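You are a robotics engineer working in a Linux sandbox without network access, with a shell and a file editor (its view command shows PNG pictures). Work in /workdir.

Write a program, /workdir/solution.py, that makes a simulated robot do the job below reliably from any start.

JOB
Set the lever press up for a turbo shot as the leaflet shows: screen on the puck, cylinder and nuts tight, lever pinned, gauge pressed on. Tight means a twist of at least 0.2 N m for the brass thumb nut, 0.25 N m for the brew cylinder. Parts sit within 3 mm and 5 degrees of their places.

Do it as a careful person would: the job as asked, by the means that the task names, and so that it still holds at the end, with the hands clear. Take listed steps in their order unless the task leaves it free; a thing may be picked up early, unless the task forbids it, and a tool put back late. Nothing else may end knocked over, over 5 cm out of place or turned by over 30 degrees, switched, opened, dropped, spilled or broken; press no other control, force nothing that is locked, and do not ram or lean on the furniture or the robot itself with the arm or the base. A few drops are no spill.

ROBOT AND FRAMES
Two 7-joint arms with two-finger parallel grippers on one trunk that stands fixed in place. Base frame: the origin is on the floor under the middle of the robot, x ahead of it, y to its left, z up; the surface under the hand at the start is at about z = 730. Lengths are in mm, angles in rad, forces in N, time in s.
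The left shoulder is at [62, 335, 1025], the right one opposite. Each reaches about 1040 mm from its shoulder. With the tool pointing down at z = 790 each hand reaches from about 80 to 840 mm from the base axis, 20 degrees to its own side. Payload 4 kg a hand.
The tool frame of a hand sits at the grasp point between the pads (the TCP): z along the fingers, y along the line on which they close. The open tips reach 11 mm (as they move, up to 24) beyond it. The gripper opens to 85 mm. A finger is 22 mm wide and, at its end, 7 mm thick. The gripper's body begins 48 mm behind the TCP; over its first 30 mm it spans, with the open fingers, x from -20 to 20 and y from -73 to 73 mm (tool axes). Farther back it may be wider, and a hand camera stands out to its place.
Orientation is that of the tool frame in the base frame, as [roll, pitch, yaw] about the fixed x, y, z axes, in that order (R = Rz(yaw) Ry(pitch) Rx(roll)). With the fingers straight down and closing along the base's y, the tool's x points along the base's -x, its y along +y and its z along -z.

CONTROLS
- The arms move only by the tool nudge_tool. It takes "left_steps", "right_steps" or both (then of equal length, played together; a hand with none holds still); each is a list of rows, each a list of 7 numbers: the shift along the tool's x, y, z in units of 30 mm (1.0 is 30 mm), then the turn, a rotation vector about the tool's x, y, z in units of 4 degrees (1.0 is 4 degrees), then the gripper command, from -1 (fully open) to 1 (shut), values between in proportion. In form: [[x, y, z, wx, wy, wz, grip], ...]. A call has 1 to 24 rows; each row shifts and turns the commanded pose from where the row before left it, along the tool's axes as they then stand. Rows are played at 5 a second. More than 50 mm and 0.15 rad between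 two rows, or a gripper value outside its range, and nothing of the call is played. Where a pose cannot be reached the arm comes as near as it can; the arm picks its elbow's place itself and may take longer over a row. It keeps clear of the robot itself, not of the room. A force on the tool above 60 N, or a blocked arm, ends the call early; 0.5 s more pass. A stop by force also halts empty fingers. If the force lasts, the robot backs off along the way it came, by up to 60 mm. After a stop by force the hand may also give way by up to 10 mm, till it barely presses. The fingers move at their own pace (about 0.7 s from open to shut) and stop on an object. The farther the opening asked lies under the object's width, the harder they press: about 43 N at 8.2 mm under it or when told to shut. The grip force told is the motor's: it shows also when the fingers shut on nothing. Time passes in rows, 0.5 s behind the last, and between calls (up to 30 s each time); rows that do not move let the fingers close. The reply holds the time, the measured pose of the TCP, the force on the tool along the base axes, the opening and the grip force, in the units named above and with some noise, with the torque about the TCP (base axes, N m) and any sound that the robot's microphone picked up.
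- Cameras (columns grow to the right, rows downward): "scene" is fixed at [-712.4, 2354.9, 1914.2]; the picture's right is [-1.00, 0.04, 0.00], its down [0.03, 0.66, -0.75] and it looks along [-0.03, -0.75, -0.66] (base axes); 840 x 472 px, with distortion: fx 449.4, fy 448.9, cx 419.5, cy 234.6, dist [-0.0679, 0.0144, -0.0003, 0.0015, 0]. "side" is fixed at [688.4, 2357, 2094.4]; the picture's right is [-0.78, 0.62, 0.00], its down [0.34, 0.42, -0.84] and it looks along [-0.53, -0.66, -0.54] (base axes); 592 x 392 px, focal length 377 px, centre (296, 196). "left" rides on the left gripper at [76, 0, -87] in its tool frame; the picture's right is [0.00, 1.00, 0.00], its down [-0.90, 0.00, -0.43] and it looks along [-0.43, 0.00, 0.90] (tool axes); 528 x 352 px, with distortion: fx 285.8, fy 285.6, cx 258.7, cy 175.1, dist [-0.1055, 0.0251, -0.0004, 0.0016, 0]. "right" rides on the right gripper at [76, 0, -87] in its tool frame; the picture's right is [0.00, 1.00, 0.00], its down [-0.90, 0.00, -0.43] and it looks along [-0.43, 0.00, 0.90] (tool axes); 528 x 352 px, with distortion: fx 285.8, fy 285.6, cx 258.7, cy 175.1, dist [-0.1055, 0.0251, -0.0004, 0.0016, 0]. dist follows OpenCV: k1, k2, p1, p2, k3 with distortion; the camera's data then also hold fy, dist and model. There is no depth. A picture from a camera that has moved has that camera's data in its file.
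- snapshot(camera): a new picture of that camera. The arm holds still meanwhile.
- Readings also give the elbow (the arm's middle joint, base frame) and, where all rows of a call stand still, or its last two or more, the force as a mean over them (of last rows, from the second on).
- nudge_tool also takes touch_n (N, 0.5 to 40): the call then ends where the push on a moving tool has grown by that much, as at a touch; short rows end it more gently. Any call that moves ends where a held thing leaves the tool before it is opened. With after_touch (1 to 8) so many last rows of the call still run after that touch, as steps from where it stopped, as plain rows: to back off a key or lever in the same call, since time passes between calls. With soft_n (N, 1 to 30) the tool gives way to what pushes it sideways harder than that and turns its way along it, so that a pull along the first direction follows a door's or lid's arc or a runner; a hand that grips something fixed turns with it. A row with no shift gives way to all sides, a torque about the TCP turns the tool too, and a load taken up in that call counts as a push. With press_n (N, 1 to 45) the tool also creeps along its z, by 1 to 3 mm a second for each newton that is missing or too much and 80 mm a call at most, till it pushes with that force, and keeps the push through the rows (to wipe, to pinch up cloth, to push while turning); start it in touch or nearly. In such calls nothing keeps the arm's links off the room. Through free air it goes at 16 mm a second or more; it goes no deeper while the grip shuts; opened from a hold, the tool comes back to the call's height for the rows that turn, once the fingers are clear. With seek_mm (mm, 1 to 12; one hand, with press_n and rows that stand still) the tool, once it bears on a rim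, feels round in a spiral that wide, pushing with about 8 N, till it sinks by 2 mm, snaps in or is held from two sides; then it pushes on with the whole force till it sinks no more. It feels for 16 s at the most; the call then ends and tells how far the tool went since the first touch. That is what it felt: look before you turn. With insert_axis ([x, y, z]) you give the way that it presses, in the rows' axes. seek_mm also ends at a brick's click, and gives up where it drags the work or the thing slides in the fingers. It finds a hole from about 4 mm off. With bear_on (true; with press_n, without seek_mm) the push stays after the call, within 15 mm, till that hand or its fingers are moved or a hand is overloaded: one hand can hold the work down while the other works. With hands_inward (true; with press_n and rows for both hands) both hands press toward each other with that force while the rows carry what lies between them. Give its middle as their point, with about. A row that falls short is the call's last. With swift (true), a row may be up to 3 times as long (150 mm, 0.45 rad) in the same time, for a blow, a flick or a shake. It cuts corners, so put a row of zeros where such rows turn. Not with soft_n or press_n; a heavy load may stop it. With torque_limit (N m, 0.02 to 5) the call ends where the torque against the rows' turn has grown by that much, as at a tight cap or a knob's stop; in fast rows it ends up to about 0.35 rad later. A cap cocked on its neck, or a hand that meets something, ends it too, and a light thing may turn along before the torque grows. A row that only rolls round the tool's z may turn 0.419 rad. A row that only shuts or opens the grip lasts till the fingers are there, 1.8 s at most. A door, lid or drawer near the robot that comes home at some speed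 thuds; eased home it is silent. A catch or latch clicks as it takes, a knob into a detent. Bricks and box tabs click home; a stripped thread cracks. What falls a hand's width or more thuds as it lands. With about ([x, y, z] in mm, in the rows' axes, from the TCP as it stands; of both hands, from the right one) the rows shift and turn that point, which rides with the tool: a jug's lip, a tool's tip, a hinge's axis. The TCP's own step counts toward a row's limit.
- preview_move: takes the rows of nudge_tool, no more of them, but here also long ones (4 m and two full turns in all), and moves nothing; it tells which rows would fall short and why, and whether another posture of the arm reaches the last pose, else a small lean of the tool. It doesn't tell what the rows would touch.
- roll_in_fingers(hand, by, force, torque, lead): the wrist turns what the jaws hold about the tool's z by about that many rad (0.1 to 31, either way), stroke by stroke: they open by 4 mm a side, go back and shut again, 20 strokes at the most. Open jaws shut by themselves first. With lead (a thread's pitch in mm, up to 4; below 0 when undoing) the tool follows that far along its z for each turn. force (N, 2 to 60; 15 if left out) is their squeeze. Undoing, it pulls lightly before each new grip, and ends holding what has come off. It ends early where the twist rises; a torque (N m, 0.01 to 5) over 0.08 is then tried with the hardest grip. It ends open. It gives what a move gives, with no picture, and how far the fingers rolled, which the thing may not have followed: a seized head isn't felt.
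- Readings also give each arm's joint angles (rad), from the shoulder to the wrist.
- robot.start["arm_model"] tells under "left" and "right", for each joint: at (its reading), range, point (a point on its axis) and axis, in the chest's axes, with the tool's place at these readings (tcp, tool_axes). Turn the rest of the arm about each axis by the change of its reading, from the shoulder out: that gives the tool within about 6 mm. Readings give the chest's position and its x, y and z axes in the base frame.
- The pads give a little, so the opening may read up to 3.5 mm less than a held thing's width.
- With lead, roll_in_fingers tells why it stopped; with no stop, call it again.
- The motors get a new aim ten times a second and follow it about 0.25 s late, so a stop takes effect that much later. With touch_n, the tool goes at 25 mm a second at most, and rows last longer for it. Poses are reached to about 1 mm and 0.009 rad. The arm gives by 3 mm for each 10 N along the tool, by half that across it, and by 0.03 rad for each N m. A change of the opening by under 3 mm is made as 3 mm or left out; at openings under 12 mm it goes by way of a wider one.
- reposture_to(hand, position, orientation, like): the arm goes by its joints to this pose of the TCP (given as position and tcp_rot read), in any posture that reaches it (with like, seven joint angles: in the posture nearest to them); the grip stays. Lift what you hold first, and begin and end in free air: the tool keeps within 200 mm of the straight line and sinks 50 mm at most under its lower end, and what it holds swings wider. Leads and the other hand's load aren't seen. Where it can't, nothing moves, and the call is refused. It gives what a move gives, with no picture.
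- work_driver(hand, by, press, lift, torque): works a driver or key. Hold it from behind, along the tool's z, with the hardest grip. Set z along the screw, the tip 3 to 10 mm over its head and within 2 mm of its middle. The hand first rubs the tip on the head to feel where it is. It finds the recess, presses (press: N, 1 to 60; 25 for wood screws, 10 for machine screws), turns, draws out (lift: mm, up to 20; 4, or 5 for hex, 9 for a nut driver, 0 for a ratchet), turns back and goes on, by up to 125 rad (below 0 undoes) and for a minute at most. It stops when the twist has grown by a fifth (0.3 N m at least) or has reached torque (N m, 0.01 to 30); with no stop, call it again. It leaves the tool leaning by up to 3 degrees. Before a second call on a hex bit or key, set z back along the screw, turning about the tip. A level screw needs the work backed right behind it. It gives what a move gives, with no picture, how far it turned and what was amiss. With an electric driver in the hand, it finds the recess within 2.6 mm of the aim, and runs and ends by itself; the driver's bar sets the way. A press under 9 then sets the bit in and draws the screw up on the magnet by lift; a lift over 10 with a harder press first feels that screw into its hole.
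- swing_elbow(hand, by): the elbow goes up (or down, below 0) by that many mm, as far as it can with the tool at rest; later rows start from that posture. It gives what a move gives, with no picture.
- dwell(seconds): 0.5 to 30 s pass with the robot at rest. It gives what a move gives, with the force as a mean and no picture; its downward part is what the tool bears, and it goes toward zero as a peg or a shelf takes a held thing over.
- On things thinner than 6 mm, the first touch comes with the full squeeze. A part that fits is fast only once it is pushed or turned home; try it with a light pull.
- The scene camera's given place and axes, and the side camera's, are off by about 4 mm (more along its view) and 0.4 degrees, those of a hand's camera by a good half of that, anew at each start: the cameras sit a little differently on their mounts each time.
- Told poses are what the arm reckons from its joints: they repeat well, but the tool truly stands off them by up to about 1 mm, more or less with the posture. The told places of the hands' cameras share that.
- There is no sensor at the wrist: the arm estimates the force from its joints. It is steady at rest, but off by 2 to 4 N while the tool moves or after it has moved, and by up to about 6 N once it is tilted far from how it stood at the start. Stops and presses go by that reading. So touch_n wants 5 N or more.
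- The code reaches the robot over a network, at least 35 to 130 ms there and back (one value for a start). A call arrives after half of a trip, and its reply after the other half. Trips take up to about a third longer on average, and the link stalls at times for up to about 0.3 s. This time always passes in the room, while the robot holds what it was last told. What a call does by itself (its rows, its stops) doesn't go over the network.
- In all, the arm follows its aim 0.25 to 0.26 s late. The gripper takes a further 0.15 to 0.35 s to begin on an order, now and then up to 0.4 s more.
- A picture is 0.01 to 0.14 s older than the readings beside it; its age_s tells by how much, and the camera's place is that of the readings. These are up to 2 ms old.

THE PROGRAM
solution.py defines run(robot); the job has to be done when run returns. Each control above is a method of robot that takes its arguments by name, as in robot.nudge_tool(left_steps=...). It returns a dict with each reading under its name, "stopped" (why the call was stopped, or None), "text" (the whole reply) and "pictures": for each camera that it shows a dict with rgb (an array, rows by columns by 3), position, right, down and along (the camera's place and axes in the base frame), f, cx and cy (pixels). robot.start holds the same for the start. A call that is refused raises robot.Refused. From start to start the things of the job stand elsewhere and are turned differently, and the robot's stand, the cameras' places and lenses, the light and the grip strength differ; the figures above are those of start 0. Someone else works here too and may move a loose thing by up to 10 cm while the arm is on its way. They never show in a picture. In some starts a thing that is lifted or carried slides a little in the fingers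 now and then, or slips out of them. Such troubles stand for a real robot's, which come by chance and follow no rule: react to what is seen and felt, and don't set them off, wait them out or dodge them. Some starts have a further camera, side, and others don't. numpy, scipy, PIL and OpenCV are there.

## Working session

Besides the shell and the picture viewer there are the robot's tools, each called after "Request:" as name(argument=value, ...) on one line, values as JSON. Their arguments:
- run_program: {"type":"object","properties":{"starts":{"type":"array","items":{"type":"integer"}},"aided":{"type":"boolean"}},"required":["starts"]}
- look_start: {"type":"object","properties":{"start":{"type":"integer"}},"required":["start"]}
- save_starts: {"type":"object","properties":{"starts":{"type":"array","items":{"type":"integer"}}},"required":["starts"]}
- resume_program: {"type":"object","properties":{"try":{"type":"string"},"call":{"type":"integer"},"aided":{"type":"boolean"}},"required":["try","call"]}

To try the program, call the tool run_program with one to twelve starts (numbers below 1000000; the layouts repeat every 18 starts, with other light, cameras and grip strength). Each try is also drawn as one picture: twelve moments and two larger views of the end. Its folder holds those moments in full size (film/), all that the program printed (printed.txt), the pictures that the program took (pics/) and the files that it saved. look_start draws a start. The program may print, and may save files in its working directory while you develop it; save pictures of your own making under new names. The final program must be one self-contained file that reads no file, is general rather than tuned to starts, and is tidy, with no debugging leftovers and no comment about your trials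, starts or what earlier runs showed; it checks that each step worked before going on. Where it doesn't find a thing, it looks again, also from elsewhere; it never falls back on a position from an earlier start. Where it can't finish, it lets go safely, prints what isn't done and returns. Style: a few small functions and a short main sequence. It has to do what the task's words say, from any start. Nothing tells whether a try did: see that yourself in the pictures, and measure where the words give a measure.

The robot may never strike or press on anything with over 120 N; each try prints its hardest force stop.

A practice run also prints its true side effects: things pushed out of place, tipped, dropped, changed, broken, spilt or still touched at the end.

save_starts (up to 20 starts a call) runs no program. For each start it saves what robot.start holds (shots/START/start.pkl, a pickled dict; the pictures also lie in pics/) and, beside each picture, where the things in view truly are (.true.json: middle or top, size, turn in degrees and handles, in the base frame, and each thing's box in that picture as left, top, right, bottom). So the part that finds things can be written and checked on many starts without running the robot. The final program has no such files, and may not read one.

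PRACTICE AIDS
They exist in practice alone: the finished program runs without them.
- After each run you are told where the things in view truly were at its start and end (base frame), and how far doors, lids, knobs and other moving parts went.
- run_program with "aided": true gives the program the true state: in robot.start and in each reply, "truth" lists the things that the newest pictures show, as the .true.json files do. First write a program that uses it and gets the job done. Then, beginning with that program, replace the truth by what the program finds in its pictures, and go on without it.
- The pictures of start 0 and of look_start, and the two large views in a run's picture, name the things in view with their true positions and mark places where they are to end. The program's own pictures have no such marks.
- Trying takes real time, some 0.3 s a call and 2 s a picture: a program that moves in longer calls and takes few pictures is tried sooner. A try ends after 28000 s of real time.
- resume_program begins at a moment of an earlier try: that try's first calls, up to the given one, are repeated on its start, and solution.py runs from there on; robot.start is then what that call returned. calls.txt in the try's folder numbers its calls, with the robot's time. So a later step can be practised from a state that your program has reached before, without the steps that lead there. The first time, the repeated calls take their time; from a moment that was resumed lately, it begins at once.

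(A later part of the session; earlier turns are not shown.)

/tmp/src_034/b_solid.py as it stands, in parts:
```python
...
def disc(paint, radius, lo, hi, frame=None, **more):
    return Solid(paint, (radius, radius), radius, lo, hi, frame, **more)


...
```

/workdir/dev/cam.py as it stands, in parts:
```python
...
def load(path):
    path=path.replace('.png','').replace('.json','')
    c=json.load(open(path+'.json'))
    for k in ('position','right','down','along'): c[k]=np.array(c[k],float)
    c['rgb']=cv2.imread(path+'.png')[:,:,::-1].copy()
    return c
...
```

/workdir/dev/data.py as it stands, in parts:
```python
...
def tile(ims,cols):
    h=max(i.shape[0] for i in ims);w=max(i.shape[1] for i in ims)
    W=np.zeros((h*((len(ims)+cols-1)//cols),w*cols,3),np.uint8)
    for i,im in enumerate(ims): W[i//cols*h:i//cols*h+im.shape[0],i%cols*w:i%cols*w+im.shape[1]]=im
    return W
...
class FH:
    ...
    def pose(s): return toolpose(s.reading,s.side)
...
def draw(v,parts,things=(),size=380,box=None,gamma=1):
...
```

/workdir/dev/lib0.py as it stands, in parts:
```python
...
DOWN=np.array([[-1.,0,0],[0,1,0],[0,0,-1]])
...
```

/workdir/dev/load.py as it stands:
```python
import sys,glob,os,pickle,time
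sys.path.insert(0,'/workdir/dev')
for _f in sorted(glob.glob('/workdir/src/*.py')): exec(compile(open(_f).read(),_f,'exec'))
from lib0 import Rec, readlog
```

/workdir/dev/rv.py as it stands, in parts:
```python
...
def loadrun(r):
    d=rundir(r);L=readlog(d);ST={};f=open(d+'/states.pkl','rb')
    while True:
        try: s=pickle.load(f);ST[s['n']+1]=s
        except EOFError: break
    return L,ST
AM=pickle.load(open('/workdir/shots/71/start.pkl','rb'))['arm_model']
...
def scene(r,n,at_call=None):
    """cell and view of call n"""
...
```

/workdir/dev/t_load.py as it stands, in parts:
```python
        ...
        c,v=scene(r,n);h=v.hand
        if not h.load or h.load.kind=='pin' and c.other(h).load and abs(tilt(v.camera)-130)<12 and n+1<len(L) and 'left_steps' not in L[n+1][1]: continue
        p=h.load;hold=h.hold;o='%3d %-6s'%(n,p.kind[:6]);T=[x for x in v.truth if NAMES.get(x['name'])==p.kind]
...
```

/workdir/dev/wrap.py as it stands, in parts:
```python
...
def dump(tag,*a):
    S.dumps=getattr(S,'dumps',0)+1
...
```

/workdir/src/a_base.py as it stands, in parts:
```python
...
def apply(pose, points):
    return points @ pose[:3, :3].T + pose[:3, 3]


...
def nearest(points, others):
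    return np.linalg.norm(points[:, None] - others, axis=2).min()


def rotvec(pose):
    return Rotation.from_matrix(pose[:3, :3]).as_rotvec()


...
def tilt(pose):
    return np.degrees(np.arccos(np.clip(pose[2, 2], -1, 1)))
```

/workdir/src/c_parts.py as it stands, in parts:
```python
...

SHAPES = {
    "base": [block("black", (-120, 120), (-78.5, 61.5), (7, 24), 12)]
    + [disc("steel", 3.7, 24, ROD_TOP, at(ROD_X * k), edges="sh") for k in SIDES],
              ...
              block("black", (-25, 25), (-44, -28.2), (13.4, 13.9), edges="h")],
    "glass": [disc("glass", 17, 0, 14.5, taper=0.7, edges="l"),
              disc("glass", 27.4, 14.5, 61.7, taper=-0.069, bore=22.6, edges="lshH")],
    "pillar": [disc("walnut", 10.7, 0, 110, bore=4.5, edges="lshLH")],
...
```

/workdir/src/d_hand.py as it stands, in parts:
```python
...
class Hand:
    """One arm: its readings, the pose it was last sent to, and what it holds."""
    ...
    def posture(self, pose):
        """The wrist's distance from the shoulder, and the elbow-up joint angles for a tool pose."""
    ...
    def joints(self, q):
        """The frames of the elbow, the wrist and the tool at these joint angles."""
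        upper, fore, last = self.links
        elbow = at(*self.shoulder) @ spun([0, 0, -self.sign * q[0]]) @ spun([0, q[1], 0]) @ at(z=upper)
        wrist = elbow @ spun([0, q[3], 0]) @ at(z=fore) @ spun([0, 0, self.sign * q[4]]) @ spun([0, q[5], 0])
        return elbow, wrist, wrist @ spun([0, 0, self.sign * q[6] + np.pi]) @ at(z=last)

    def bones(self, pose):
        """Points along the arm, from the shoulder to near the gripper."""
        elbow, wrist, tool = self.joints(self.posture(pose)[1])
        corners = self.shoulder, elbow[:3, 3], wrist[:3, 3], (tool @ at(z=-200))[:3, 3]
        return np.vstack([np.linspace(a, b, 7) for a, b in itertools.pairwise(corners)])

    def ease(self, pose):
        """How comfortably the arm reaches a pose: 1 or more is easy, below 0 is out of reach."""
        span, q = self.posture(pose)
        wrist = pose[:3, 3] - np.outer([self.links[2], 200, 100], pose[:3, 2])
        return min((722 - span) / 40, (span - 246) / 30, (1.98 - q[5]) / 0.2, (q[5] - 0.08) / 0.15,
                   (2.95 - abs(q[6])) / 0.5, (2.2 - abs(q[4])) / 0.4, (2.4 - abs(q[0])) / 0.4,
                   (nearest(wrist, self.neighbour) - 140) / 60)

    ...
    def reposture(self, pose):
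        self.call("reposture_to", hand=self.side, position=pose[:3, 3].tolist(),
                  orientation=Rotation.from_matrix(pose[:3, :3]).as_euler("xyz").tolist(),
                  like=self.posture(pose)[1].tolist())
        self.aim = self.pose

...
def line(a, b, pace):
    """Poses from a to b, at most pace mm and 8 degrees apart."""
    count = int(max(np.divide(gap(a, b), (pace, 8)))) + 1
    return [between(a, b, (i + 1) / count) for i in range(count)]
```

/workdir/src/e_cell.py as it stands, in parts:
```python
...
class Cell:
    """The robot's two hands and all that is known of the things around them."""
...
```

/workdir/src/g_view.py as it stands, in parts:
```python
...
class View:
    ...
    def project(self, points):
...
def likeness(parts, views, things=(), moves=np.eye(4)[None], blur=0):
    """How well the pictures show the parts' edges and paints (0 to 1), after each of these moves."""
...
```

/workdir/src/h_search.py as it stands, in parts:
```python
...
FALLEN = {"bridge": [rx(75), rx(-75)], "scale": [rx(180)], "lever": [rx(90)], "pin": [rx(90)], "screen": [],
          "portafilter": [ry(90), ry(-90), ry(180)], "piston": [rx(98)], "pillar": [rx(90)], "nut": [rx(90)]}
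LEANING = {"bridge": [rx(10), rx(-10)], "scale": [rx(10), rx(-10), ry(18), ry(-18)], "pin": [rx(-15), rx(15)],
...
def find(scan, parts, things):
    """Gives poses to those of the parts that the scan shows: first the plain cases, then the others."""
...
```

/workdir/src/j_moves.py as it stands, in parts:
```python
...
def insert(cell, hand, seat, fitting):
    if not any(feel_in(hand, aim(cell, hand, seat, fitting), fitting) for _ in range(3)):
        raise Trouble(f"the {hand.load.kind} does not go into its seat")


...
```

View /workdir/v/a.png

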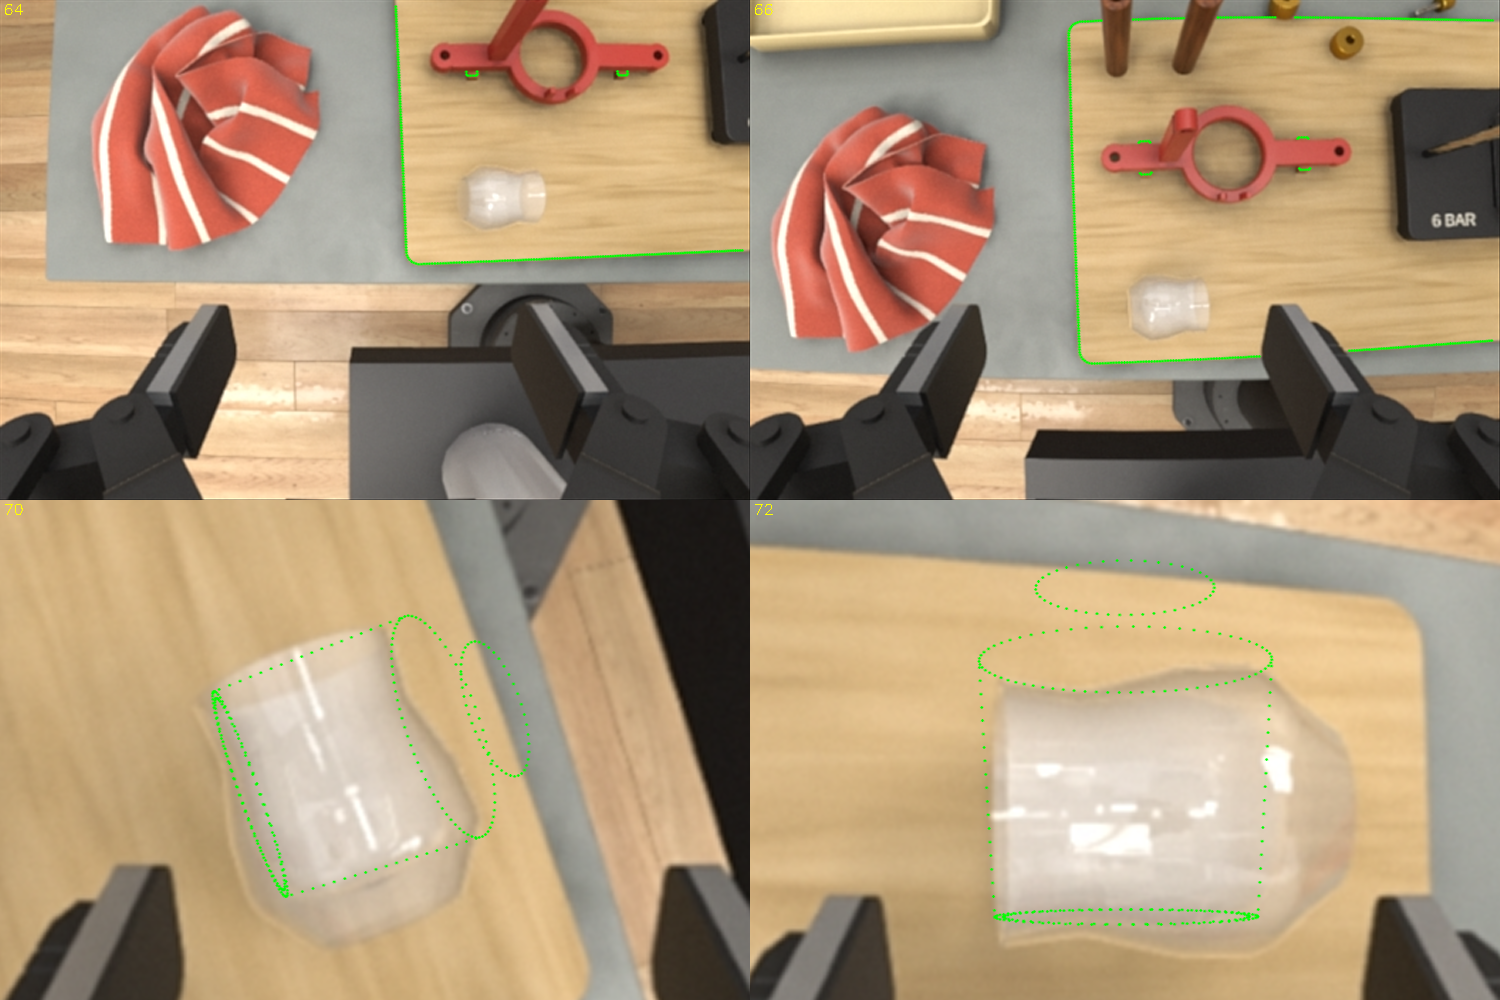

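```bash
cd /workdir; cat dev/data.py; cat > /tmp/t1.py <<'E'
import sys; sys.path.insert(0,'/workdir/dev')
from rv import *
c,v=scene('035_start42',72)
print([t for t in v.truth if 'glass' in t['name']])
L,ST=loadrun('035_start42')
for n in (106,110,116,124):
    x=L[n][2]
    class R: start=dict(x,arm_model=AM)
    h=Hand(R,'right');print(n,h.pose.round(2).tolist(),h['joint angles'],h['elbow'],h.posture(h.pose)[1].round(2),h.bones(h.pose)[[6,13,20]].round(),h.ease(h.pose))
E
ulimit -v 3000000; timeout 100 python3 /tmp/t1.py
```

```text
import sys; sys.path.insert(0,'/workdir/dev')
from load import *
import json
SURVEYS={int(d.split('start')[1]):d for d in glob.glob('/workdir/runs/02[89]_*')+glob.glob('/workdir/runs/030_*')}
SURVEYS=dict(sorted(SURVEYS.items()))
def toolpose(r,h):
    T=at(*r[h+'_position']); T[:3,:3]=Rotation.from_euler('xyz',r[h+'_tcp_rot']).as_matrix(); return T
@functools.cache
def shots(run):
    """(index, side, picture, last reading, truth)"""
    out=[]
    for i,(n,k,r) in enumerate(readlog(run)):
        if n=='snapshot':
            if k['camera'] in('left','right'): out.append((i,k['camera'],r['pictures'][k['camera']],last,r.get('truth')))
        elif 'left_position' in r: last=r
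    return out
def tile(ims,cols):
    h=max(i.shape[0] for i in ims);w=max(i.shape[1] for i in ims)
    W=np.zeros((h*((len(ims)+cols-1)//cols),w*cols,3),np.uint8)
    for i,im in enumerate(ims): W[i//cols*h:i//cols*h+im.shape[0],i%cols*w:i%cols*w+im.shape[1]]=im
    return W
from aid import NAMES,CENTRE,truth_pose
class FH:
    """stand-in hand for stored pictures"""
    def __init__(s,side): s.side=side; s.mount=MOUNT.copy(); s.load=None
    def __getitem__(s,n): return np.array(s.reading[s.side+'_'+n])
    @property
    def pose(s): return toolpose(s.reading,s.side)
def getviews(run,hands=None):
    H=hands or {h:FH(h) for h in('left','right')};V=[]
    for i,h,p,r,t in shots(run):
        H[h].reading=r;v=View(H[h],p);v.name=str(i);v.truth=t;v.reading=r
        C=at(*p['position']);C[:3,:3]=np.array([p['right'],p['down'],p['along']]).T;u,_,vt=np.linalg.svd(C[:3,:3]);C[:3,:3]=u@vt;v.told=C
        V.append(v)
    return H,V
def truths(V):
    T={}
    for v in V:
        for x in v.truth:
            if x['name'] in NAMES: T[(x['name'],tuple(x['centre']))]=x
    return list(T.values())
def draw(v,parts,things=(),size=380,box=None,gamma=1):
    pts,n=v.outline(parts,[*parts,*things]) if parts else (np.zeros((0,3)),0)
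    if not len(pts) and box is None: return np.zeros((size,size,3),np.uint8)
    uv=v.project(pts)
    lo,hi=(uv.min(0)-8,uv.max(0)+8) if box is None else (np.array(box[:2]),np.array(box[2:]))
    sc=size/(hi-lo).max();c=(lo+hi)/2;wh=(size,size) if box is None else tuple(((hi-lo)*sc).astype(int))
    A=np.array([[sc,0,wh[0]/2-sc*c[0]],[0,sc,wh[1]/2-sc*c[1]]])
    im=cv2.warpAffine((255*(v.picture['rgb'][:,:,::-1]/255.)**gamma).astype(np.uint8),A,wh,flags=cv2.INTER_CUBIC)
    for p in uv: cv2.circle(im,tuple(int(a*16) for a in A@[*p,1]),12,(0,255,0),-1,cv2.LINE_AA,4)
    cv2.putText(im,v.name,(3,14),0,.5,(0,255,255),1)
    return im

import load
def calibrate(H,V):
    for h in H.values(): load.calibrate(h,V)
def alltruth(s,V=()):
    T={}
    for f in glob.glob(f'/workdir/shots/{s}/pics/*.true.json'):
        for x in json.load(open(f))['things']: T[(x['name'],tuple(x['centre']))]=x
    for v in V:
        for x in v.truth or []:
            if not any(k[0]==x['name'] and np.abs(np.array(k[1])-x['centre']).max()<4 for k in T): T[(x['name'],tuple(x['centre']))]=x
    return list(T.values())
def ortho(v,T,xs,ys,z,sc):
    X,Y=np.meshgrid(np.arange(*xs,1/sc),np.arange(ys[1],ys[0],-1/sc));P=apply(T,np.dstack([X,Y,0*X+z]));uv=v.project(P)
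    ok=v.shows(P.reshape(-1,3),[]).reshape(X.shape);return sample(v.picture['rgb'][:,:,::-1].copy(),uv),ok,np.linalg.norm(P-v.camera[:3,3],axis=2)
[{'name': 'shot glass', 'centre': [312.0, 335.0, 767.0], 'size': [54.0, 54.0, 62.0], 'yaw': -168.0, 'tilt': 95, 'foot_top_z': [728.0, 806.0]}]
106 [[0.24, 0.21, 0.95, 264.7], [0.22, -0.96, 0.16, 274.8], [0.95, 0.17, -0.28, 832.4], [0.0, 0.0, 0.0, 1.0]] [ 1.58  1.22 -0.26  1.36  1.6   1.51 -2.38] [  60.2   64.2 1172.2] [ 1.73  1.19  0.    1.37  1.42  1.33 -2.37] [[  -2.   56. 1181.]
 [ -29.  226.  918.]
 [  75.  243.  888.]] 0.381111826860734
110 [[0.25, 0.21, 0.95, 266.5], [0.22, -0.96, 0.16, 275.2], [0.94, 0.17, -0.28, 839.2], [0.0, 0.0, 0.0, 1.0]] [ 1.54  1.22 -0.34  1.36  1.65  1.56 -2.36] [  78.1   63.  1173.9] [ 1.72  1.17  0.    1.38  1.41  1.33 -2.35] [[   1.   53. 1188.]
 [ -26.  227.  927.]
 [  77.  244.  896.]] 0.263649557697705
116 [[0.24, 0.21, 0.95, 264.7], [0.22, -0.96, 0.16, 275.5], [0.95, 0.17, -0.27, 832.0], [0.0, 0.0, 0.0, 1.0]] [ 1.57  1.22 -0.29  1.36  1.62  1.53 -2.38] [  64.9   64.9 1170.1] [ 1.73  1.19  0.    1.37  1.43  1.33 -2.37] [[  -2.   56. 1180.]
 [ -29.  225.  916.]
 [  75.  243.  886.]] 0.40010656909897
124 [[0.24, 0.21, 0.95, 268.4], [0.22, -0.96, 0.16, 274.8], [0.94, 0.17, -0.28, 837.8], [0.0, 0.0, 0.0, 1.0]] [ 1.54  1.22 -0.34  1.36  1.65  1.56 -2.36] [  79.    63.8 1171.8] [ 1.72  1.18  0.    1.38  1.42  1.33 -2.35] [[   1.   54. 1186.]
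 [ -25.  227.  924.]
 [  79.  244.  894.]] 0.30236275898211507
```

View /workdir/start0/pics/000_scene.png

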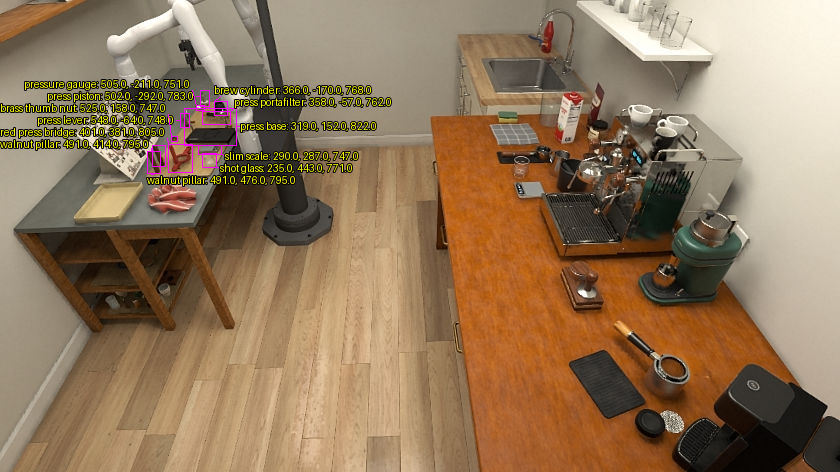

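```bash
cd /workdir
cat > /tmp/t1.py <<'E'
import sys; sys.path.insert(0,'/workdir/dev')
from rv import *
L,ST=loadrun('035_start41')
for n in (*range(496,500),*range(556,561)):
    name,k,x=L[n]
    print(n,name,[np.round(r,2).tolist() for r in k.get('right_steps',[])][:2],len(k.get('right_steps',[])),x['right_position'],x['right_force'],x['right_opening'],x['stopped']);
print(L[558][2]['text'])
E
ulimit -v 3000000; timeout 100 python3 /tmp/t1.py; cat dev/lib0.py; grep -l preview runs/*/calls.txt | head -3
```

```text
496 nudge_tool [[0.0, 0.0, -0.0, -0.0, 0.0, -0.0, 1.0], [0.0, 0.0, -0.0, -0.0, 0.0, -0.0, 1.0]] 3 [512.5, -52.0, 1017.2] [-2.0, -3.4, 28.8] 39.6 None
497 nudge_tool [[0.0, 0.0, 0.0, 0.0, -0.0, 0.0, 1.0], [0.0, 0.0, 0.0, 0.0, -0.0, 0.0, 1.0]] 3 [512.6, -52.2, 1009.0] [-4.1, -4.6, 33.4] 39.1 None
498 nudge_tool [[-0.0, 0.0, -0.03, 0.0, -0.0, 0.0, 1.0]] 1 [512.6, -52.2, 1009.0] [-3.9, -4.4, 31.5] 39.1 None
499 nudge_tool [[-0.0, 0.0, -0.14, 0.0, 0.0, 0.0, 1.0], [-0.0, 0.0, -0.14, 0.0, 0.0, 0.0, 1.0]] 6 [512.4, -53.0, 1012.5] [0.4, -0.6, -2.7] 39.1 None
556 nudge_tool [[0.0, 0.0, 0.0, -0.0, -0.0, -0.0, 1.0], [0.0, 0.0, 0.0, -0.0, -0.0, -0.0, 1.0]] 3 [511.6, -51.6, 1020.1] [-1.6, -5.7, 26.1] 39.1 None
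557 nudge_tool [[0.0, -0.0, 0.0, 0.0, -0.0, -0.0, 1.0], [0.0, -0.0, 0.0, 0.0, -0.0, -0.0, 1.0]] 3 [511.9, -51.3, 1016.6] [-1.4, -4.5, 29.4] 39.1 None
558 nudge_tool [[0.0, 0.0, 0.0, 0.0, 0.0, 0.0, 1.0], [0.0, 0.0, 0.0, 0.0, 0.0, 0.0, 1.0]] 3 [512.4, -50.9, 1008.7] [0.1, -4.2, 35.6] 38.9 None
559 nudge_tool [[0.0, 0.0, -0.03, -0.0, 0.0, -0.0, 1.0]] 1 [512.5, -51.1, 1008.7] [-0.1, -3.9, 33.8] 38.9 None
560 nudge_tool [[0.0, 0.0, -0.14, -0.0, -0.0, 0.0, 1.0], [0.0, 0.0, -0.14, -0.0, -0.0, 0.0, 1.0]] 6 [511.1, -52.2, 1009.9] [1.6, -1.4, -0.4] 38.9 None
t: 1184.0
left_position: [419.2, 560.1, 1080.4]
left_tcp_rot: [-3.141, -0.002, 0.003]
left_force: [1.5, 0.3, 2.0]
left_mean force: [1.51, 0.21, 2.1]
left_ft_torque: [-0.23, 0.07, 0.06]
left_opening: 29.3
left_grip_force: 0.1
left_joint angles: [-0.572, 0.278, -0.002, 1.421, 0.0, 1.443, 0.569]
left_elbow: [154.0, 397.1, 1429.0]
right_position: [512.4, -50.9, 1008.7]
right_tcp_rot: [3.135, -0.026, 0.833]
right_force: [0.1, -4.2, 35.6]
right_mean force: [-0.96, -4.46, 32.22]
right_ft_torque: [0.38, 0.26, 0.08]
right_opening: 38.9
right_grip_force: 49.1
right_joint angles: [0.414, 0.557, -0.241, 1.239, 0.131, 1.333, 0.185]
right_elbow: [265.0, -246.0, 1383.1]
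right joints allow a turn about the tool's z of: [4.014, -3.491]
chest position: [-0.8, 0.1, 1024.9]
chest axes: [[1.0, 0.0, 0.0007], [0.0, 1.0, 0.0], [-0.0007, 0.0, 1.0]]
import numpy as np, cv2, pickle, os, sys
from scipy.spatial.transform import Rotation as Rot
def rpy(r): return Rot.from_euler('xyz',r).as_matrix()
DOWN=np.array([[-1.,0,0],[0,1,0],[0,0,-1]])
def Rz(d): return Rot.from_euler('z',d,degrees=True).as_matrix()
def Ry(d): return Rot.from_euler('y',d,degrees=True).as_matrix()
def Rx(d): return Rot.from_euler('x',d,degrees=True).as_matrix()
class B:
    def __init__(s,robot):
        s.r=robot; s.last=robot.start; s.g={'left':-1,'right':-1}; s.n=0
    def pose(s,h): return np.array(s.last[h+'_position'],float), rpy(s.last[h+'_tcp_rot'])
    def rows(s,h,p,R,step=40,ang=0.14):
        p0,R0=s.pose(h)
        rv=Rot.from_matrix(R0.T@R).as_rotvec()
        n=max(1,int(np.ceil(max(np.linalg.norm(p-p0)/step,np.linalg.norm(rv)/ang))))
        out=[];Rc=R0
        for i in range(n):
            out.append([*(Rc.T@(p-p0)/n/30),*(rv/n/np.radians(4)),s.g[h]])
            Rc=Rc@Rot.from_rotvec(rv/n).as_matrix()
        return [[float(v) for v in r] for r in out]
    def go(s,h,p,R,step=40,**k):
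        rows=s.rows(h,np.array(p,float),R,step)
        for i in range(0,len(rows),24):
            s.last=s.r.nudge_tool(**{h+'_steps':rows[i:i+24]},**k)
            if s.last['stopped']: print('stopped',s.last['stopped']);break
        return s.last
    def snap(s,h,name):
        s.shot=s.r.snapshot(camera=h)
        pic=s.shot['pictures'][h]
        return pic
    def lookR(s,target,dirv,dist,up):
        # camera looks along dirv at target, with image-down along -up
        a=np.array(dirv,float);a/=np.linalg.norm(a)
        d=-np.array(up,float);d-=a*(d@a);d/=np.linalg.norm(d)
        r=np.cross(d,a)
        C=np.array([[0,1,0],[-.902,0,-.4317],[-.4317,0,.902]]).T
        R=np.array([r,d,a]).T@C.T
        u,_,vt=np.linalg.svd(R);R=u@vt
        return np.array(target)-a*dist-R@np.array([76,0,-87.]),R
class Rec:
    """records every call of the robot to log.pkl"""
    def __init__(s,robot):
        s._r=robot; s.start=robot.start; s.Refused=robot.Refused; s.f=open('log.pkl','wb'); pickle.dump(('start',{},robot.start),s.f)
    def __getattr__(s,n):
        def f(**k):
            r=getattr(s._r,n)(**k); pickle.dump((n,k,r),s.f); s.f.flush(); return r
        return f
def readlog(d):
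    f=open(d+'/log.pkl','rb');L=[]
    while True:
        try: L.append(pickle.load(f))
        except EOFError: return L
np.set_printoptions(precision=2,suppress=True,linewidth=200)
```

```bash
cd /workdir; cat > /tmp/t1.py <<'E'
import sys; sys.path.insert(0,'/workdir/dev')
from rv import *
for r in ('035_start36','035_start41','035_start44'):
    L,ST=loadrun(r)
    for n,(name,k,x) in enumerate(L):
        if 'press_n' in k and 'press_n' not in L[n+1][1]:
            s='left' if 'left_steps' in k else 'right'
            print(r,n,k['press_n'],x[s+'_position'],x[s+'_force'],[l for l in x['text'].split('\n') if ': ' not in l[:24]][:2])
            for m in (n+1,n+2,n+3):
                if s+'_steps' in L[m][1]: print('    cmd',(np.sum(L[m][1][s+'_steps'],axis=0)[:3]*30).round(1),'moved',np.subtract(L[m][2][s+'_position'],x[s+'_position']).round(1),L[m][2][s+'_force'],L[m][2][s+'_opening'])
E
ulimit -v 3000000; timeout 100 python3 /tmp/t1.py | cut -c1-330
```

```text
035_start36 43 8 [320.9, 154.9, 786.8] [-10.2, 3.5, 7.1] ["right joints allow a turn about the tool's z of: [4.189, -3.491]", 'the right tool went since the first touch: [1.4, -0.8, -0.8]']
    cmd [0. 0. 0.] moved [-0.1 -0.1  0. ] [-0.1, -0.2, -1.3] 71.9
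    cmd [  0.   0. -50.] moved [ 7.  -4.4 45.9] [0.0, 0.0, -0.6] 71.9
035_start36 106 8 [217.7, 152.0, 864.7] [0.2, -0.5, 9.5] ["left joints allow a turn about the tool's z of: [4.887, -3.142]", 'the left tool went since the first touch: [-1.8, 0.7, -1.2]']
    cmd [0. 0. 0.] moved [0.1 0.3 0.3] [0.9, -0.5, -0.2] 37.5
    cmd [  0.   0. -50.] moved [-1.3  1.5 47.7] [-0.2, -0.4, 0.0] 37.5
035_start36 498 35 [319.0, 145.3, 1016.9] [-2.4, -4.0, 29.0] ["right joints allow a turn about the tool's z of: [3.316, -4.014]"]
    cmd [ 0. -0. -1.] moved [ 0.  -0.1 -0.1] [-2.9, -3.8, 27.0] 39.1
    cmd [0. 0. 0.] moved [ 0.6  0.3 -0.2] [2.1, -0.4, -2.8] 53.6
    cmd [  0.   0. -50.] moved [-0.2 -0.7 29. ] [1.4, 1.1, -1.4] 53.6
035_start41 44 8 [497.9, -53.4, 787.8] [-0.3, -0.6, 0.6] ["left joints allow a turn about the tool's z of: [4.363, -2.967]", 'the left tool went since the first touch: [-0.1, -2.1, -0.2]']
    cmd [0. 0. 0.] moved [0.1 0.  0.1] [0.2, -0.6, -0.3] 72.0
    cmd [  0.   0. -50.] moved [ 0.6 -0.9 50.2] [0.8, 0.0, -0.6] 72.0
035_start41 133 8 [509.5, 47.5, 919.6] [0.8, 0.6, -0.3] ["left joints allow a turn about the tool's z of: [3.316, -4.189]", 'the left tool went since the first touch: [-0.8, 1.3, -9.2]']
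    cmd [0. 0. 0.] moved [ 0.   0.  -0.1] [0.7, 0.6, -0.7] 41.5
    cmd [  0.   0. -50.] moved [ 0.1 -0.6 50.3] [-0.2, 0.2, -1.1] 41.5
035_start41 470 8 [486.8, 10.6, 996.7] [-0.2, -0.3, 0.0] ["left joints allow a turn about the tool's z of: [4.538, -2.967]", 'the left tool went since the first touch: [21.7, -0.8, -0.2]']
    cmd [0. 0. 0.] moved [0. 0. 0.] [0.6, -0.6, 0.2] 29.3
    cmd [  0.   0. -50.] moved [ 0.  25.1 44.1] [1.0, 0.5, 0.2] 29.3
    cmd [ -61.8 -488.7 -180.4] moved [-67.4 549.1  83.5] [0.6, -1.3, 0.9] 29.3
035_start41 497 43 [512.6, -52.2, 1009.0] [-4.1, -4.6, 33.4] ["right joints allow a turn about the tool's z of: [5.76, -1.571]"]
    cmd [-0.  0. -1.] moved [0. 0. 0.] [-3.9, -4.4, 31.5] 39.1
    cmd [ -0.4   0.3 -25. ] moved [-0.2 -0.8  3.5] [0.4, -0.6, -2.7] 39.1
    cmd [170.  -17.5 218. ] moved [-142.6   87.3 -200.6] [-0.7, -0.7, -0.4] 39.1
035_start41 526 43 [512.3, -51.1, 1008.9] [1.8, -1.5, 34.0] ["right joints allow a turn about the tool's z of: [4.014, -3.491]"]
    cmd [ 0.  0. -1.] moved [0.1 0.1 0.1] [1.4, -1.5, 32.6] 38.9
    cmd [  0.6   0.2 -25. ] moved [-1.6 -1.4  2. ] [2.1, 0.1, -0.6] 38.9
    cmd [ -27.9 -127.4  221.2] moved [-141.5   87.3 -201.1] [-0.1, -0.4, -2.5] 38.9
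035_start41 558 43 [512.4, -50.9, 1008.7] [0.1, -4.2, 35.6] ["right joints allow a turn about the tool's z of: [4.014, -3.491]"]
    cmd [ 0.  0. -1.] moved [ 0.1 -0.2  0. ] [-0.1, -3.9, 33.8] 38.9
    cmd [  0.7   0.2 -25. ] moved [-1.3 -1.3  1.2] [1.6, -1.4, -0.4] 38.9Traceback (most recent call last):
  File "/tmp/t1.py", line 10, in <module>
    if s+'_steps' in L[m][1]: print('    cmd',(np.sum(L[m][1][s+'_steps'],axis=0)[:3]*30).round(1),'moved',np.subtract(L[m][2][s+'_position'],x[s+'_position']).round(1),L[m][2][s+'_force'],L[m][2][s+'_opening'])
                     ~^^^
IndexError: list index out of range
```

```bash
cd /workdir; cat > dev/probe.py <<'E'
import sys,pickle; sys.path.insert(0,'/workdir/dev')
from load import *
def run(robot):
    cell=Cell(robot)
    for h in reversed(cell.hands): h.reposture(h.home)
    R=np.random.default_rng(1);out=[]
    while len(out)<1100:
        h=cell.hands[len(out)%2]
        p=at(R.uniform(200,720),R.uniform(-560,560),R.uniform(760,1050))@rz(R.uniform(0,360))@ry(R.uniform(0,100))@rz(R.uniform(0,360))@DOWN
        if h.ease(p)<0 or apply(p,WRIST_POINTS)[:,2].min()<740: continue
        if h.bones(p)[7:,0].min()>200 and R.random()<0.8: continue
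        qs=np.linspace(h.posture(h.home)[1],h.posture(p)[1],7)[1:-1]
        rows=[];a=h.aim
        for b in [h.joints(q)[2] for q in qs]+[p]:
            s=inv(a)@b;a=b;rows.append([*s[:3,3]/30,*np.degrees(rotvec(s))/4,-1])
        try: r=robot.preview_move(**{h.side+'_steps':np.round(rows,5).tolist()})['text']
        except robot.Refused as e: r='REFUSED '+str(e)
        out.append((h.side,p,r))
        if len(out)<4: print(r[:400])
    pickle.dump(out,open('probe.pkl','wb'))
E
cat > solution.py <<'E'
import sys; sys.path.insert(0,'/workdir/dev')
from probe import run
E
```

```text
(no output)
```

Request:
run_program(starts=[42], aided=true)

```text
start 42: the program ran to its end; ended at 162 s after 1102 calls; force stops 0; side effects: none; picture: runs/036_start42/film.png
truly, at the start (base frame, mm): press base middle [442.0, -2.0, 822.0], turned -88.0 degrees; slim scale middle [302.0, 142.0, 747.0], turned 175.0 degrees; shot glass middle [312.0, 374.0, 771.0], turned 129.0 degrees; walnut pillar middle [530.0, 377.0, 795.0], turned -88.0 degrees; walnut pillar middle [532.0, 315.0, 795.0], turned -88.0 degrees; red press bridge middle [444.0, 278.0, 805.0], turned -88.0 degrees; press portafilter middle [375.0, -180.0, 762.0], turned -88.0 degrees; tamped basket middle [326.0, -286.0, 752.0], turned -124.0 degrees; small puck screen middle [340.0, -368.0, 753.0], turned -88.0 degrees; press piston middle [481.0, -362.0, 783.0], turned 153.0 degrees; press lever middle [561.0, -211.0, 759.0], turned -88.0 degrees; hinge pin middle [602.0, 63.0, 738.0], turned 23.0 degrees; brass thumb nut middle [593.0, 219.0, 742.0], turned 10.0 degrees; brass thumb nut middle [555.0, 161.0, 747.0], turned -144.0 degrees; brew cylinder middle [467.0, -258.0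, 768.0], turned -87.0 degrees; pressure gauge middle [585.0, -397.0, 751.0], turned -123.0 degrees
truly, at the end (base frame, mm): press base middle [442.0, -2.0, 822.0], turned -88.0 degrees; slim scale middle [302.0, 142.0, 747.0], turned 175.0 degrees; shot glass middle [312.0, 374.0, 771.0], turned 129.0 degrees; walnut pillar middle [530.0, 377.0, 795.0], turned -88.0 degrees; walnut pillar middle [532.0, 315.0, 795.0], turned -88.0 degrees; red press bridge middle [444.0, 278.0, 805.0], turned -88.0 degrees; press portafilter middle [375.0, -180.0, 762.0], turned -88.0 degrees; tamped basket middle [326.0, -286.0, 752.0], turned -124.0 degrees; small puck screen middle [340.0, -368.0, 753.0], turned -88.0 degrees; press piston middle [481.0, -362.0, 783.0], turned 153.0 degrees; press lever middle [561.0, -211.0, 759.0], turned -88.0 degrees; hinge pin middle [602.0, 63.0, 738.0], turned 23.0 degrees; brass thumb nut middle [593.0, 219.0, 742.0], turned 10.0 degrees; brass thumb nut middle [555.0, 161.0, 747.0], turned -144.0 degrees; brew cylinder middle [467.0, -258.0, 768.0], turned -87.0 degrees; pressure gauge middle [585.0, -397.0, 751.0], turned -123.0 degrees
every row is in reach
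every row is in reach
every row is in reach
```

```bash
cd /workdir; cat > /tmp/t1.py <<'E'
import sys,re; sys.path.insert(0,'/workdir/dev')
from rv import *
O=pickle.load(open('runs/036_start42/probe.pkl','rb'))
L,ST=loadrun('035_start42')
class R: start=dict(L[2][2],arm_model=AM)
c=Cell(R);H={h.side:h for h in c.hands}
C=collections.Counter();rows=[]
for s,p,t in O:
    h=H[s];b=h.bones(p)*[1,h.sign,1]
    last=[l for l in t.split('\n') if 'row 6' in l]
    why='ok' if 'every row' in t else ('mid' if not last else re.sub(r'[\d.]+','',last[0])[:90])
    C[why]+=1;rows.append((why,b,h.ease(p),t))
for k,v in C.most_common(): print(v,k)
print([r[3] for r in rows if r[0]!='ok'][:3])
pickle.dump(rows,open('/tmp/rows.pkl','wb'))
E
ulimit -v 3000000; timeout 100 python3 /tmp/t1.py | cut -c1-1200
```

```text
1076 ok
17 left hand would fall short: row  (row : the arm would meet the robot's body; short by  mm 
6 right hand would fall short: row  (row : the arm would meet the robot's body; short by  mm
1 right hand would fall short: row  (row : the arm would meet the other arm; short by  mm an
["left hand would fall short: row 6 (row 6: the arm would meet the robot's body; short by 7.0 mm and 0.087 rad; no clear posture reaches the last pose from here; it does with the tool turned by [-0.209, 0.07, -0.14] rad about the base axes)", "left hand would fall short: row 6 (row 6: the arm would meet the robot's body; short by 100.0 mm and 0.367 rad; no clear posture reaches the last pose from here; it does with the tool turned by [0.0, -0.175, 0.192] rad about the base axes)", "left hand would fall short: row 6 (row 6: the arm would meet the robot's body; short by 65.0 mm and 0.279 rad; another posture of the arm reaches the last pose)"]
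```

```bash
cd /workdir; cat > /tmp/t1.py <<'E'
import pickle,numpy as np,cv2
np.set_printoptions(suppress=True,linewidth=200)
rows=pickle.load(open('/tmp/rows.pkl','rb'))
for w,b,e,t in rows:
    if w!='ok': print(b[6].round(),b[13].round(),b[20].round(),'%.2f'%e,t[t.find('short by'):][:30],'other' if 'other arm' in t else '')
im=np.full((700,1400,3),255,np.uint8)
for w,b,e,t in sorted(rows,key=lambda r:r[0]!='ok'):
    x,y,z=b[13];col=(0,160,0) if w=='ok' else (0,0,255)
    if x<350:
        cv2.circle(im,(int(350-y/2+100),int(400-x)),3 if w=='ok' else 5,col,-1)
        cv2.circle(im,(int(1000+x),int(1380-z)),3 if w=='ok' else 5,col,-1)
for x in range(-200,400,100): cv2.line(im,(0,400-x),(700,400-x),(200,200,200));cv2.putText(im,str(x),(5,400-x),0,.5,(0,0,0));cv2.line(im,(1000+x,0),(1000+x,700),(200,200,200));cv2.putText(im,str(x),(1000+x,690),0,.5,(0,0,0))
for y in range(-400,900,200): cv2.line(im,(450-y//2,0),(450-y//2,700),(200,200,200));cv2.putText(im,str(y),(450-y//2,690),0,.5,(0,0,0))
for z in range(700,1400,100): cv2.line(im,(750,1380-z),(1400,1380-z),(200,200,200));cv2.putText(im,str(z),(750,1380-z),0,.5,(0,0,0))
cv2.imwrite('/workdir/v/a.png',im)
E
timeout 100 python3 /tmp/t1.py
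```

```text
[  77.  367. 1443.] [ 150.  523. 1180.] [ 173.  446. 1105.] 0.58 short by 7.0 mm and 0.087 rad; 
[ -81.  -35. 1180.] [-79. -30. 866.] [ 29. -45. 850.] 1.02 short by 100.0 mm and 0.367 ra 
[ -27.  126. 1382.] [ -44.   85. 1071.] [  59.   65. 1039.] 0.81 short by 65.0 mm and 0.279 rad 
[ -20.  -52. 1183.] [ -52. -208.  912.] [  40. -166.  870.] 1.01 short by 12.0 mm and 0.035 rad 
[ -45.  -22. 1230.] [-51. -43. 916.] [ 53. -75. 927.] 1.35 short by 81.0 mm and 0.262 rad 
[ -19.   58. 1336.] [ -46.  -36. 1037.] [  57.   -1. 1030.] 1.37 short by 40.0 mm and 0.209 rad 
[   8.  -87. 1009.] [ -23. -334.  816.] [  79. -295.  817.] 0.11 short by 161.0 mm and 0.419 ra 
[   8.  128. 1390.] [ -35.  -34. 1124.] [  54.   11. 1078.] 0.56 short by 23.0 mm and 0.244 rad 
[  82.  373. 1443.] [ -23.  168. 1228.] [  57.  197. 1159.] 0.89 short by 1.0 mm and 0.07 rad;  
[ -41.    2. 1268.] [-36.  20. 954.] [ 67. -15. 944.] 1.32 short by 85.0 mm and 0.297 rad 
[  91.  -89. 1037.] [ 111. -361.  879.] [ 217. -337.  861.] 0.29 short by 57.0 mm and 0.122 rad other
[  19.  128. 1391.] [  -2.   21. 1096.] [  78.  -12. 1029.] 1.58 short by 19.0 mm and 0.052 rad 
[ -80.  153. 1380.] [ -90.  140. 1066.] [  17.  136. 1044.] 0.01 short by 71.0 mm and 0.785 rad 
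[ -12.  -84. 1042.] [ -53. -317.  835.] [  54. -304.  819.] 0.17 short by 199.0 mm and 0.559 ra 
[  78.  -90. 1007.] [  89. -353.  835.] [ 198. -343.  828.] 0.31 short by 81.0 mm and 0.157 rad 
[  69.  -88. 1072.] [  74. -323.  864.] [ 171. -279.  842.] 0.36 short by 81.0 mm and 0.192 rad 
[ -69.  -36. 1188.] [-74. -48. 874.] [ 25.  -8. 848.] 0.89 short by 26.0 mm and 0.262 rad 
[ -73.  -14. 1227.] [-82. -37. 914.] [ 19. -33. 871.] 1.15 short by 62.0 mm and 0.367 rad 
[   2.   13. 1295.] [ -9. -47. 987.] [ 85. -98. 964.] 0.92 short by 8.0 mm and 0.017 rad; 
[-133.  -34. 1112.] [-34. 152. 879.] [ 66. 108. 883.] 0.09 short by 57.0 mm and 0.314 rad 
[ -28.  -25. 1232.] [-14.  33. 923.] [ 93.  57. 925.] 1.47 short by 22.0 mm and 0.122 rad 
[   8.  106. 1377.] [ -32.  -64. 1115.] [  51.    2. 1089.] 0.41 short by 7.0 mm and 0.087 rad; 
[ -21.   15. 1292.] [ -80. -213. 1084.] [  25. -186. 1068.] 0.25 short by 24.0 mm and 0.087 rad 
[  17.  -84. 1089.] [  -0. -250.  823.] [ 109. -248.  831.] 1.27 short by 142.0 mm and 0.367 ra 
```

```bash
cd /workdir; python3 - <<'E'
import re
def sub(f,a,b):
    s=open(f).read();assert s.count(a)==1,(f,a,s.count(a));open(f,'w').write(s.replace(a,b))
sub('src/c_parts.py','''    "glass": [disc("glass", 17, 0, 14.5, taper=0.7, edges="l"),
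              disc("glass", 27.4, 14.5, 61.7, taper=-0.069, bore=22.6, edges="lshH")],''',
'''    "glass": [disc("glass", radius, lo, hi, taper=(upper - radius) / (hi - lo), edges=edges)
              for ((lo, radius), (hi, upper)), edges in zip(itertools.pairwise(TULIP), ("ls", "s", "s", "s", "sh"))],''')
sub('src/c_parts.py','''\nSHAPES = {''','''TULIP = (0, 13), (4, 19), (16, 27), (29, 26.7), (48, 22.3), (61.7, 24.2)\n\nSHAPES = {''')
sub('src/h_search.py','''"pillar": [rx(90)], "nut": [rx(90)]}''','''"pillar": [rx(90)], "nut": [rx(90)],
          "glass": [rx(95), rx(180)]}''')
sub('src/d_hand.py','''                   (nearest(wrist, self.neighbour) - 140) / 60)''','''                   (nearest(wrist, self.neighbour) - 140) / 60,
                   (wrist[0, 0] - 40 - 0.4 * max(-self.sign * wrist[0, 1] - 100, 0)) / 60)''')
E
cat > /tmp/t1.py <<'E'
import sys; sys.path.insert(0,'/workdir/dev')
from rv import *
V=[scene('035_start42',n) for n in (70,72,64,66)];c=V[0][0];V=[v for _,v in V]
g=c['glass'];best=None
for a in range(0,360,30):
    g.pose=at(312,335,767)@rz(a)@rx(95)@at(z=-31);fit([g],V,g.frame,[2,2,2,8,8,.01]);m=likeness([g],V)[0]
    print(a,round(m,2),apply(g.pose,np.array([0,0,31.])).round(1),round(tilt(g.pose)))
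    if best is None or m>best[0]: best=m,g.pose
g.pose=best[1];ims=[]
for v in V[:2]:
    uv=v.project(apply(g.pose,g.middle));r=70;ims.append(draw(v,[g],[],size=750,box=(uv[0]-r,uv[1]-r*.8,uv[0]+r,uv[1]+r*.8),gamma=2))
for n in (52,54):
    c,v=scene('035_start42',n);g=c['glass'];g.pose=at(312,374,740);uv=v.project(apply(g.pose,g.middle));ims.append(draw(v,[g],[],size=750,box=(uv[0]-r,uv[1]-r*.8,uv[0]+r,uv[1]+r*.8),gamma=2))
cv2.imwrite('v/a.png',tile(ims,2))
E
ulimit -v 3000000; timeout 100 python3 /tmp/t1.py
```

```text
0 0.55 [311.9 334.9 767.1] 95
30 0.56 [311.8 335.  767.4] 95
60 0.32 [315.4 337.6 767.2] 98
90 0.32 [312.8 336.5 765.6] 108
120 0.28 [311.7 336.8 767.1] 83
150 0.38 [310.6 330.2 767.8] 100
180 0.39 [312.3 330.8 767.2] 99
210 0.36 [312.9 330.5 767.7] 96
240 0.31 [306.3 338.9 766.6] 92
270 0.32 [306.9 337.2 766.7] 101
300 0.32 [307.2 337.4 767.2] 100
330 0.55 [312.2 335.  767.1] 95
```

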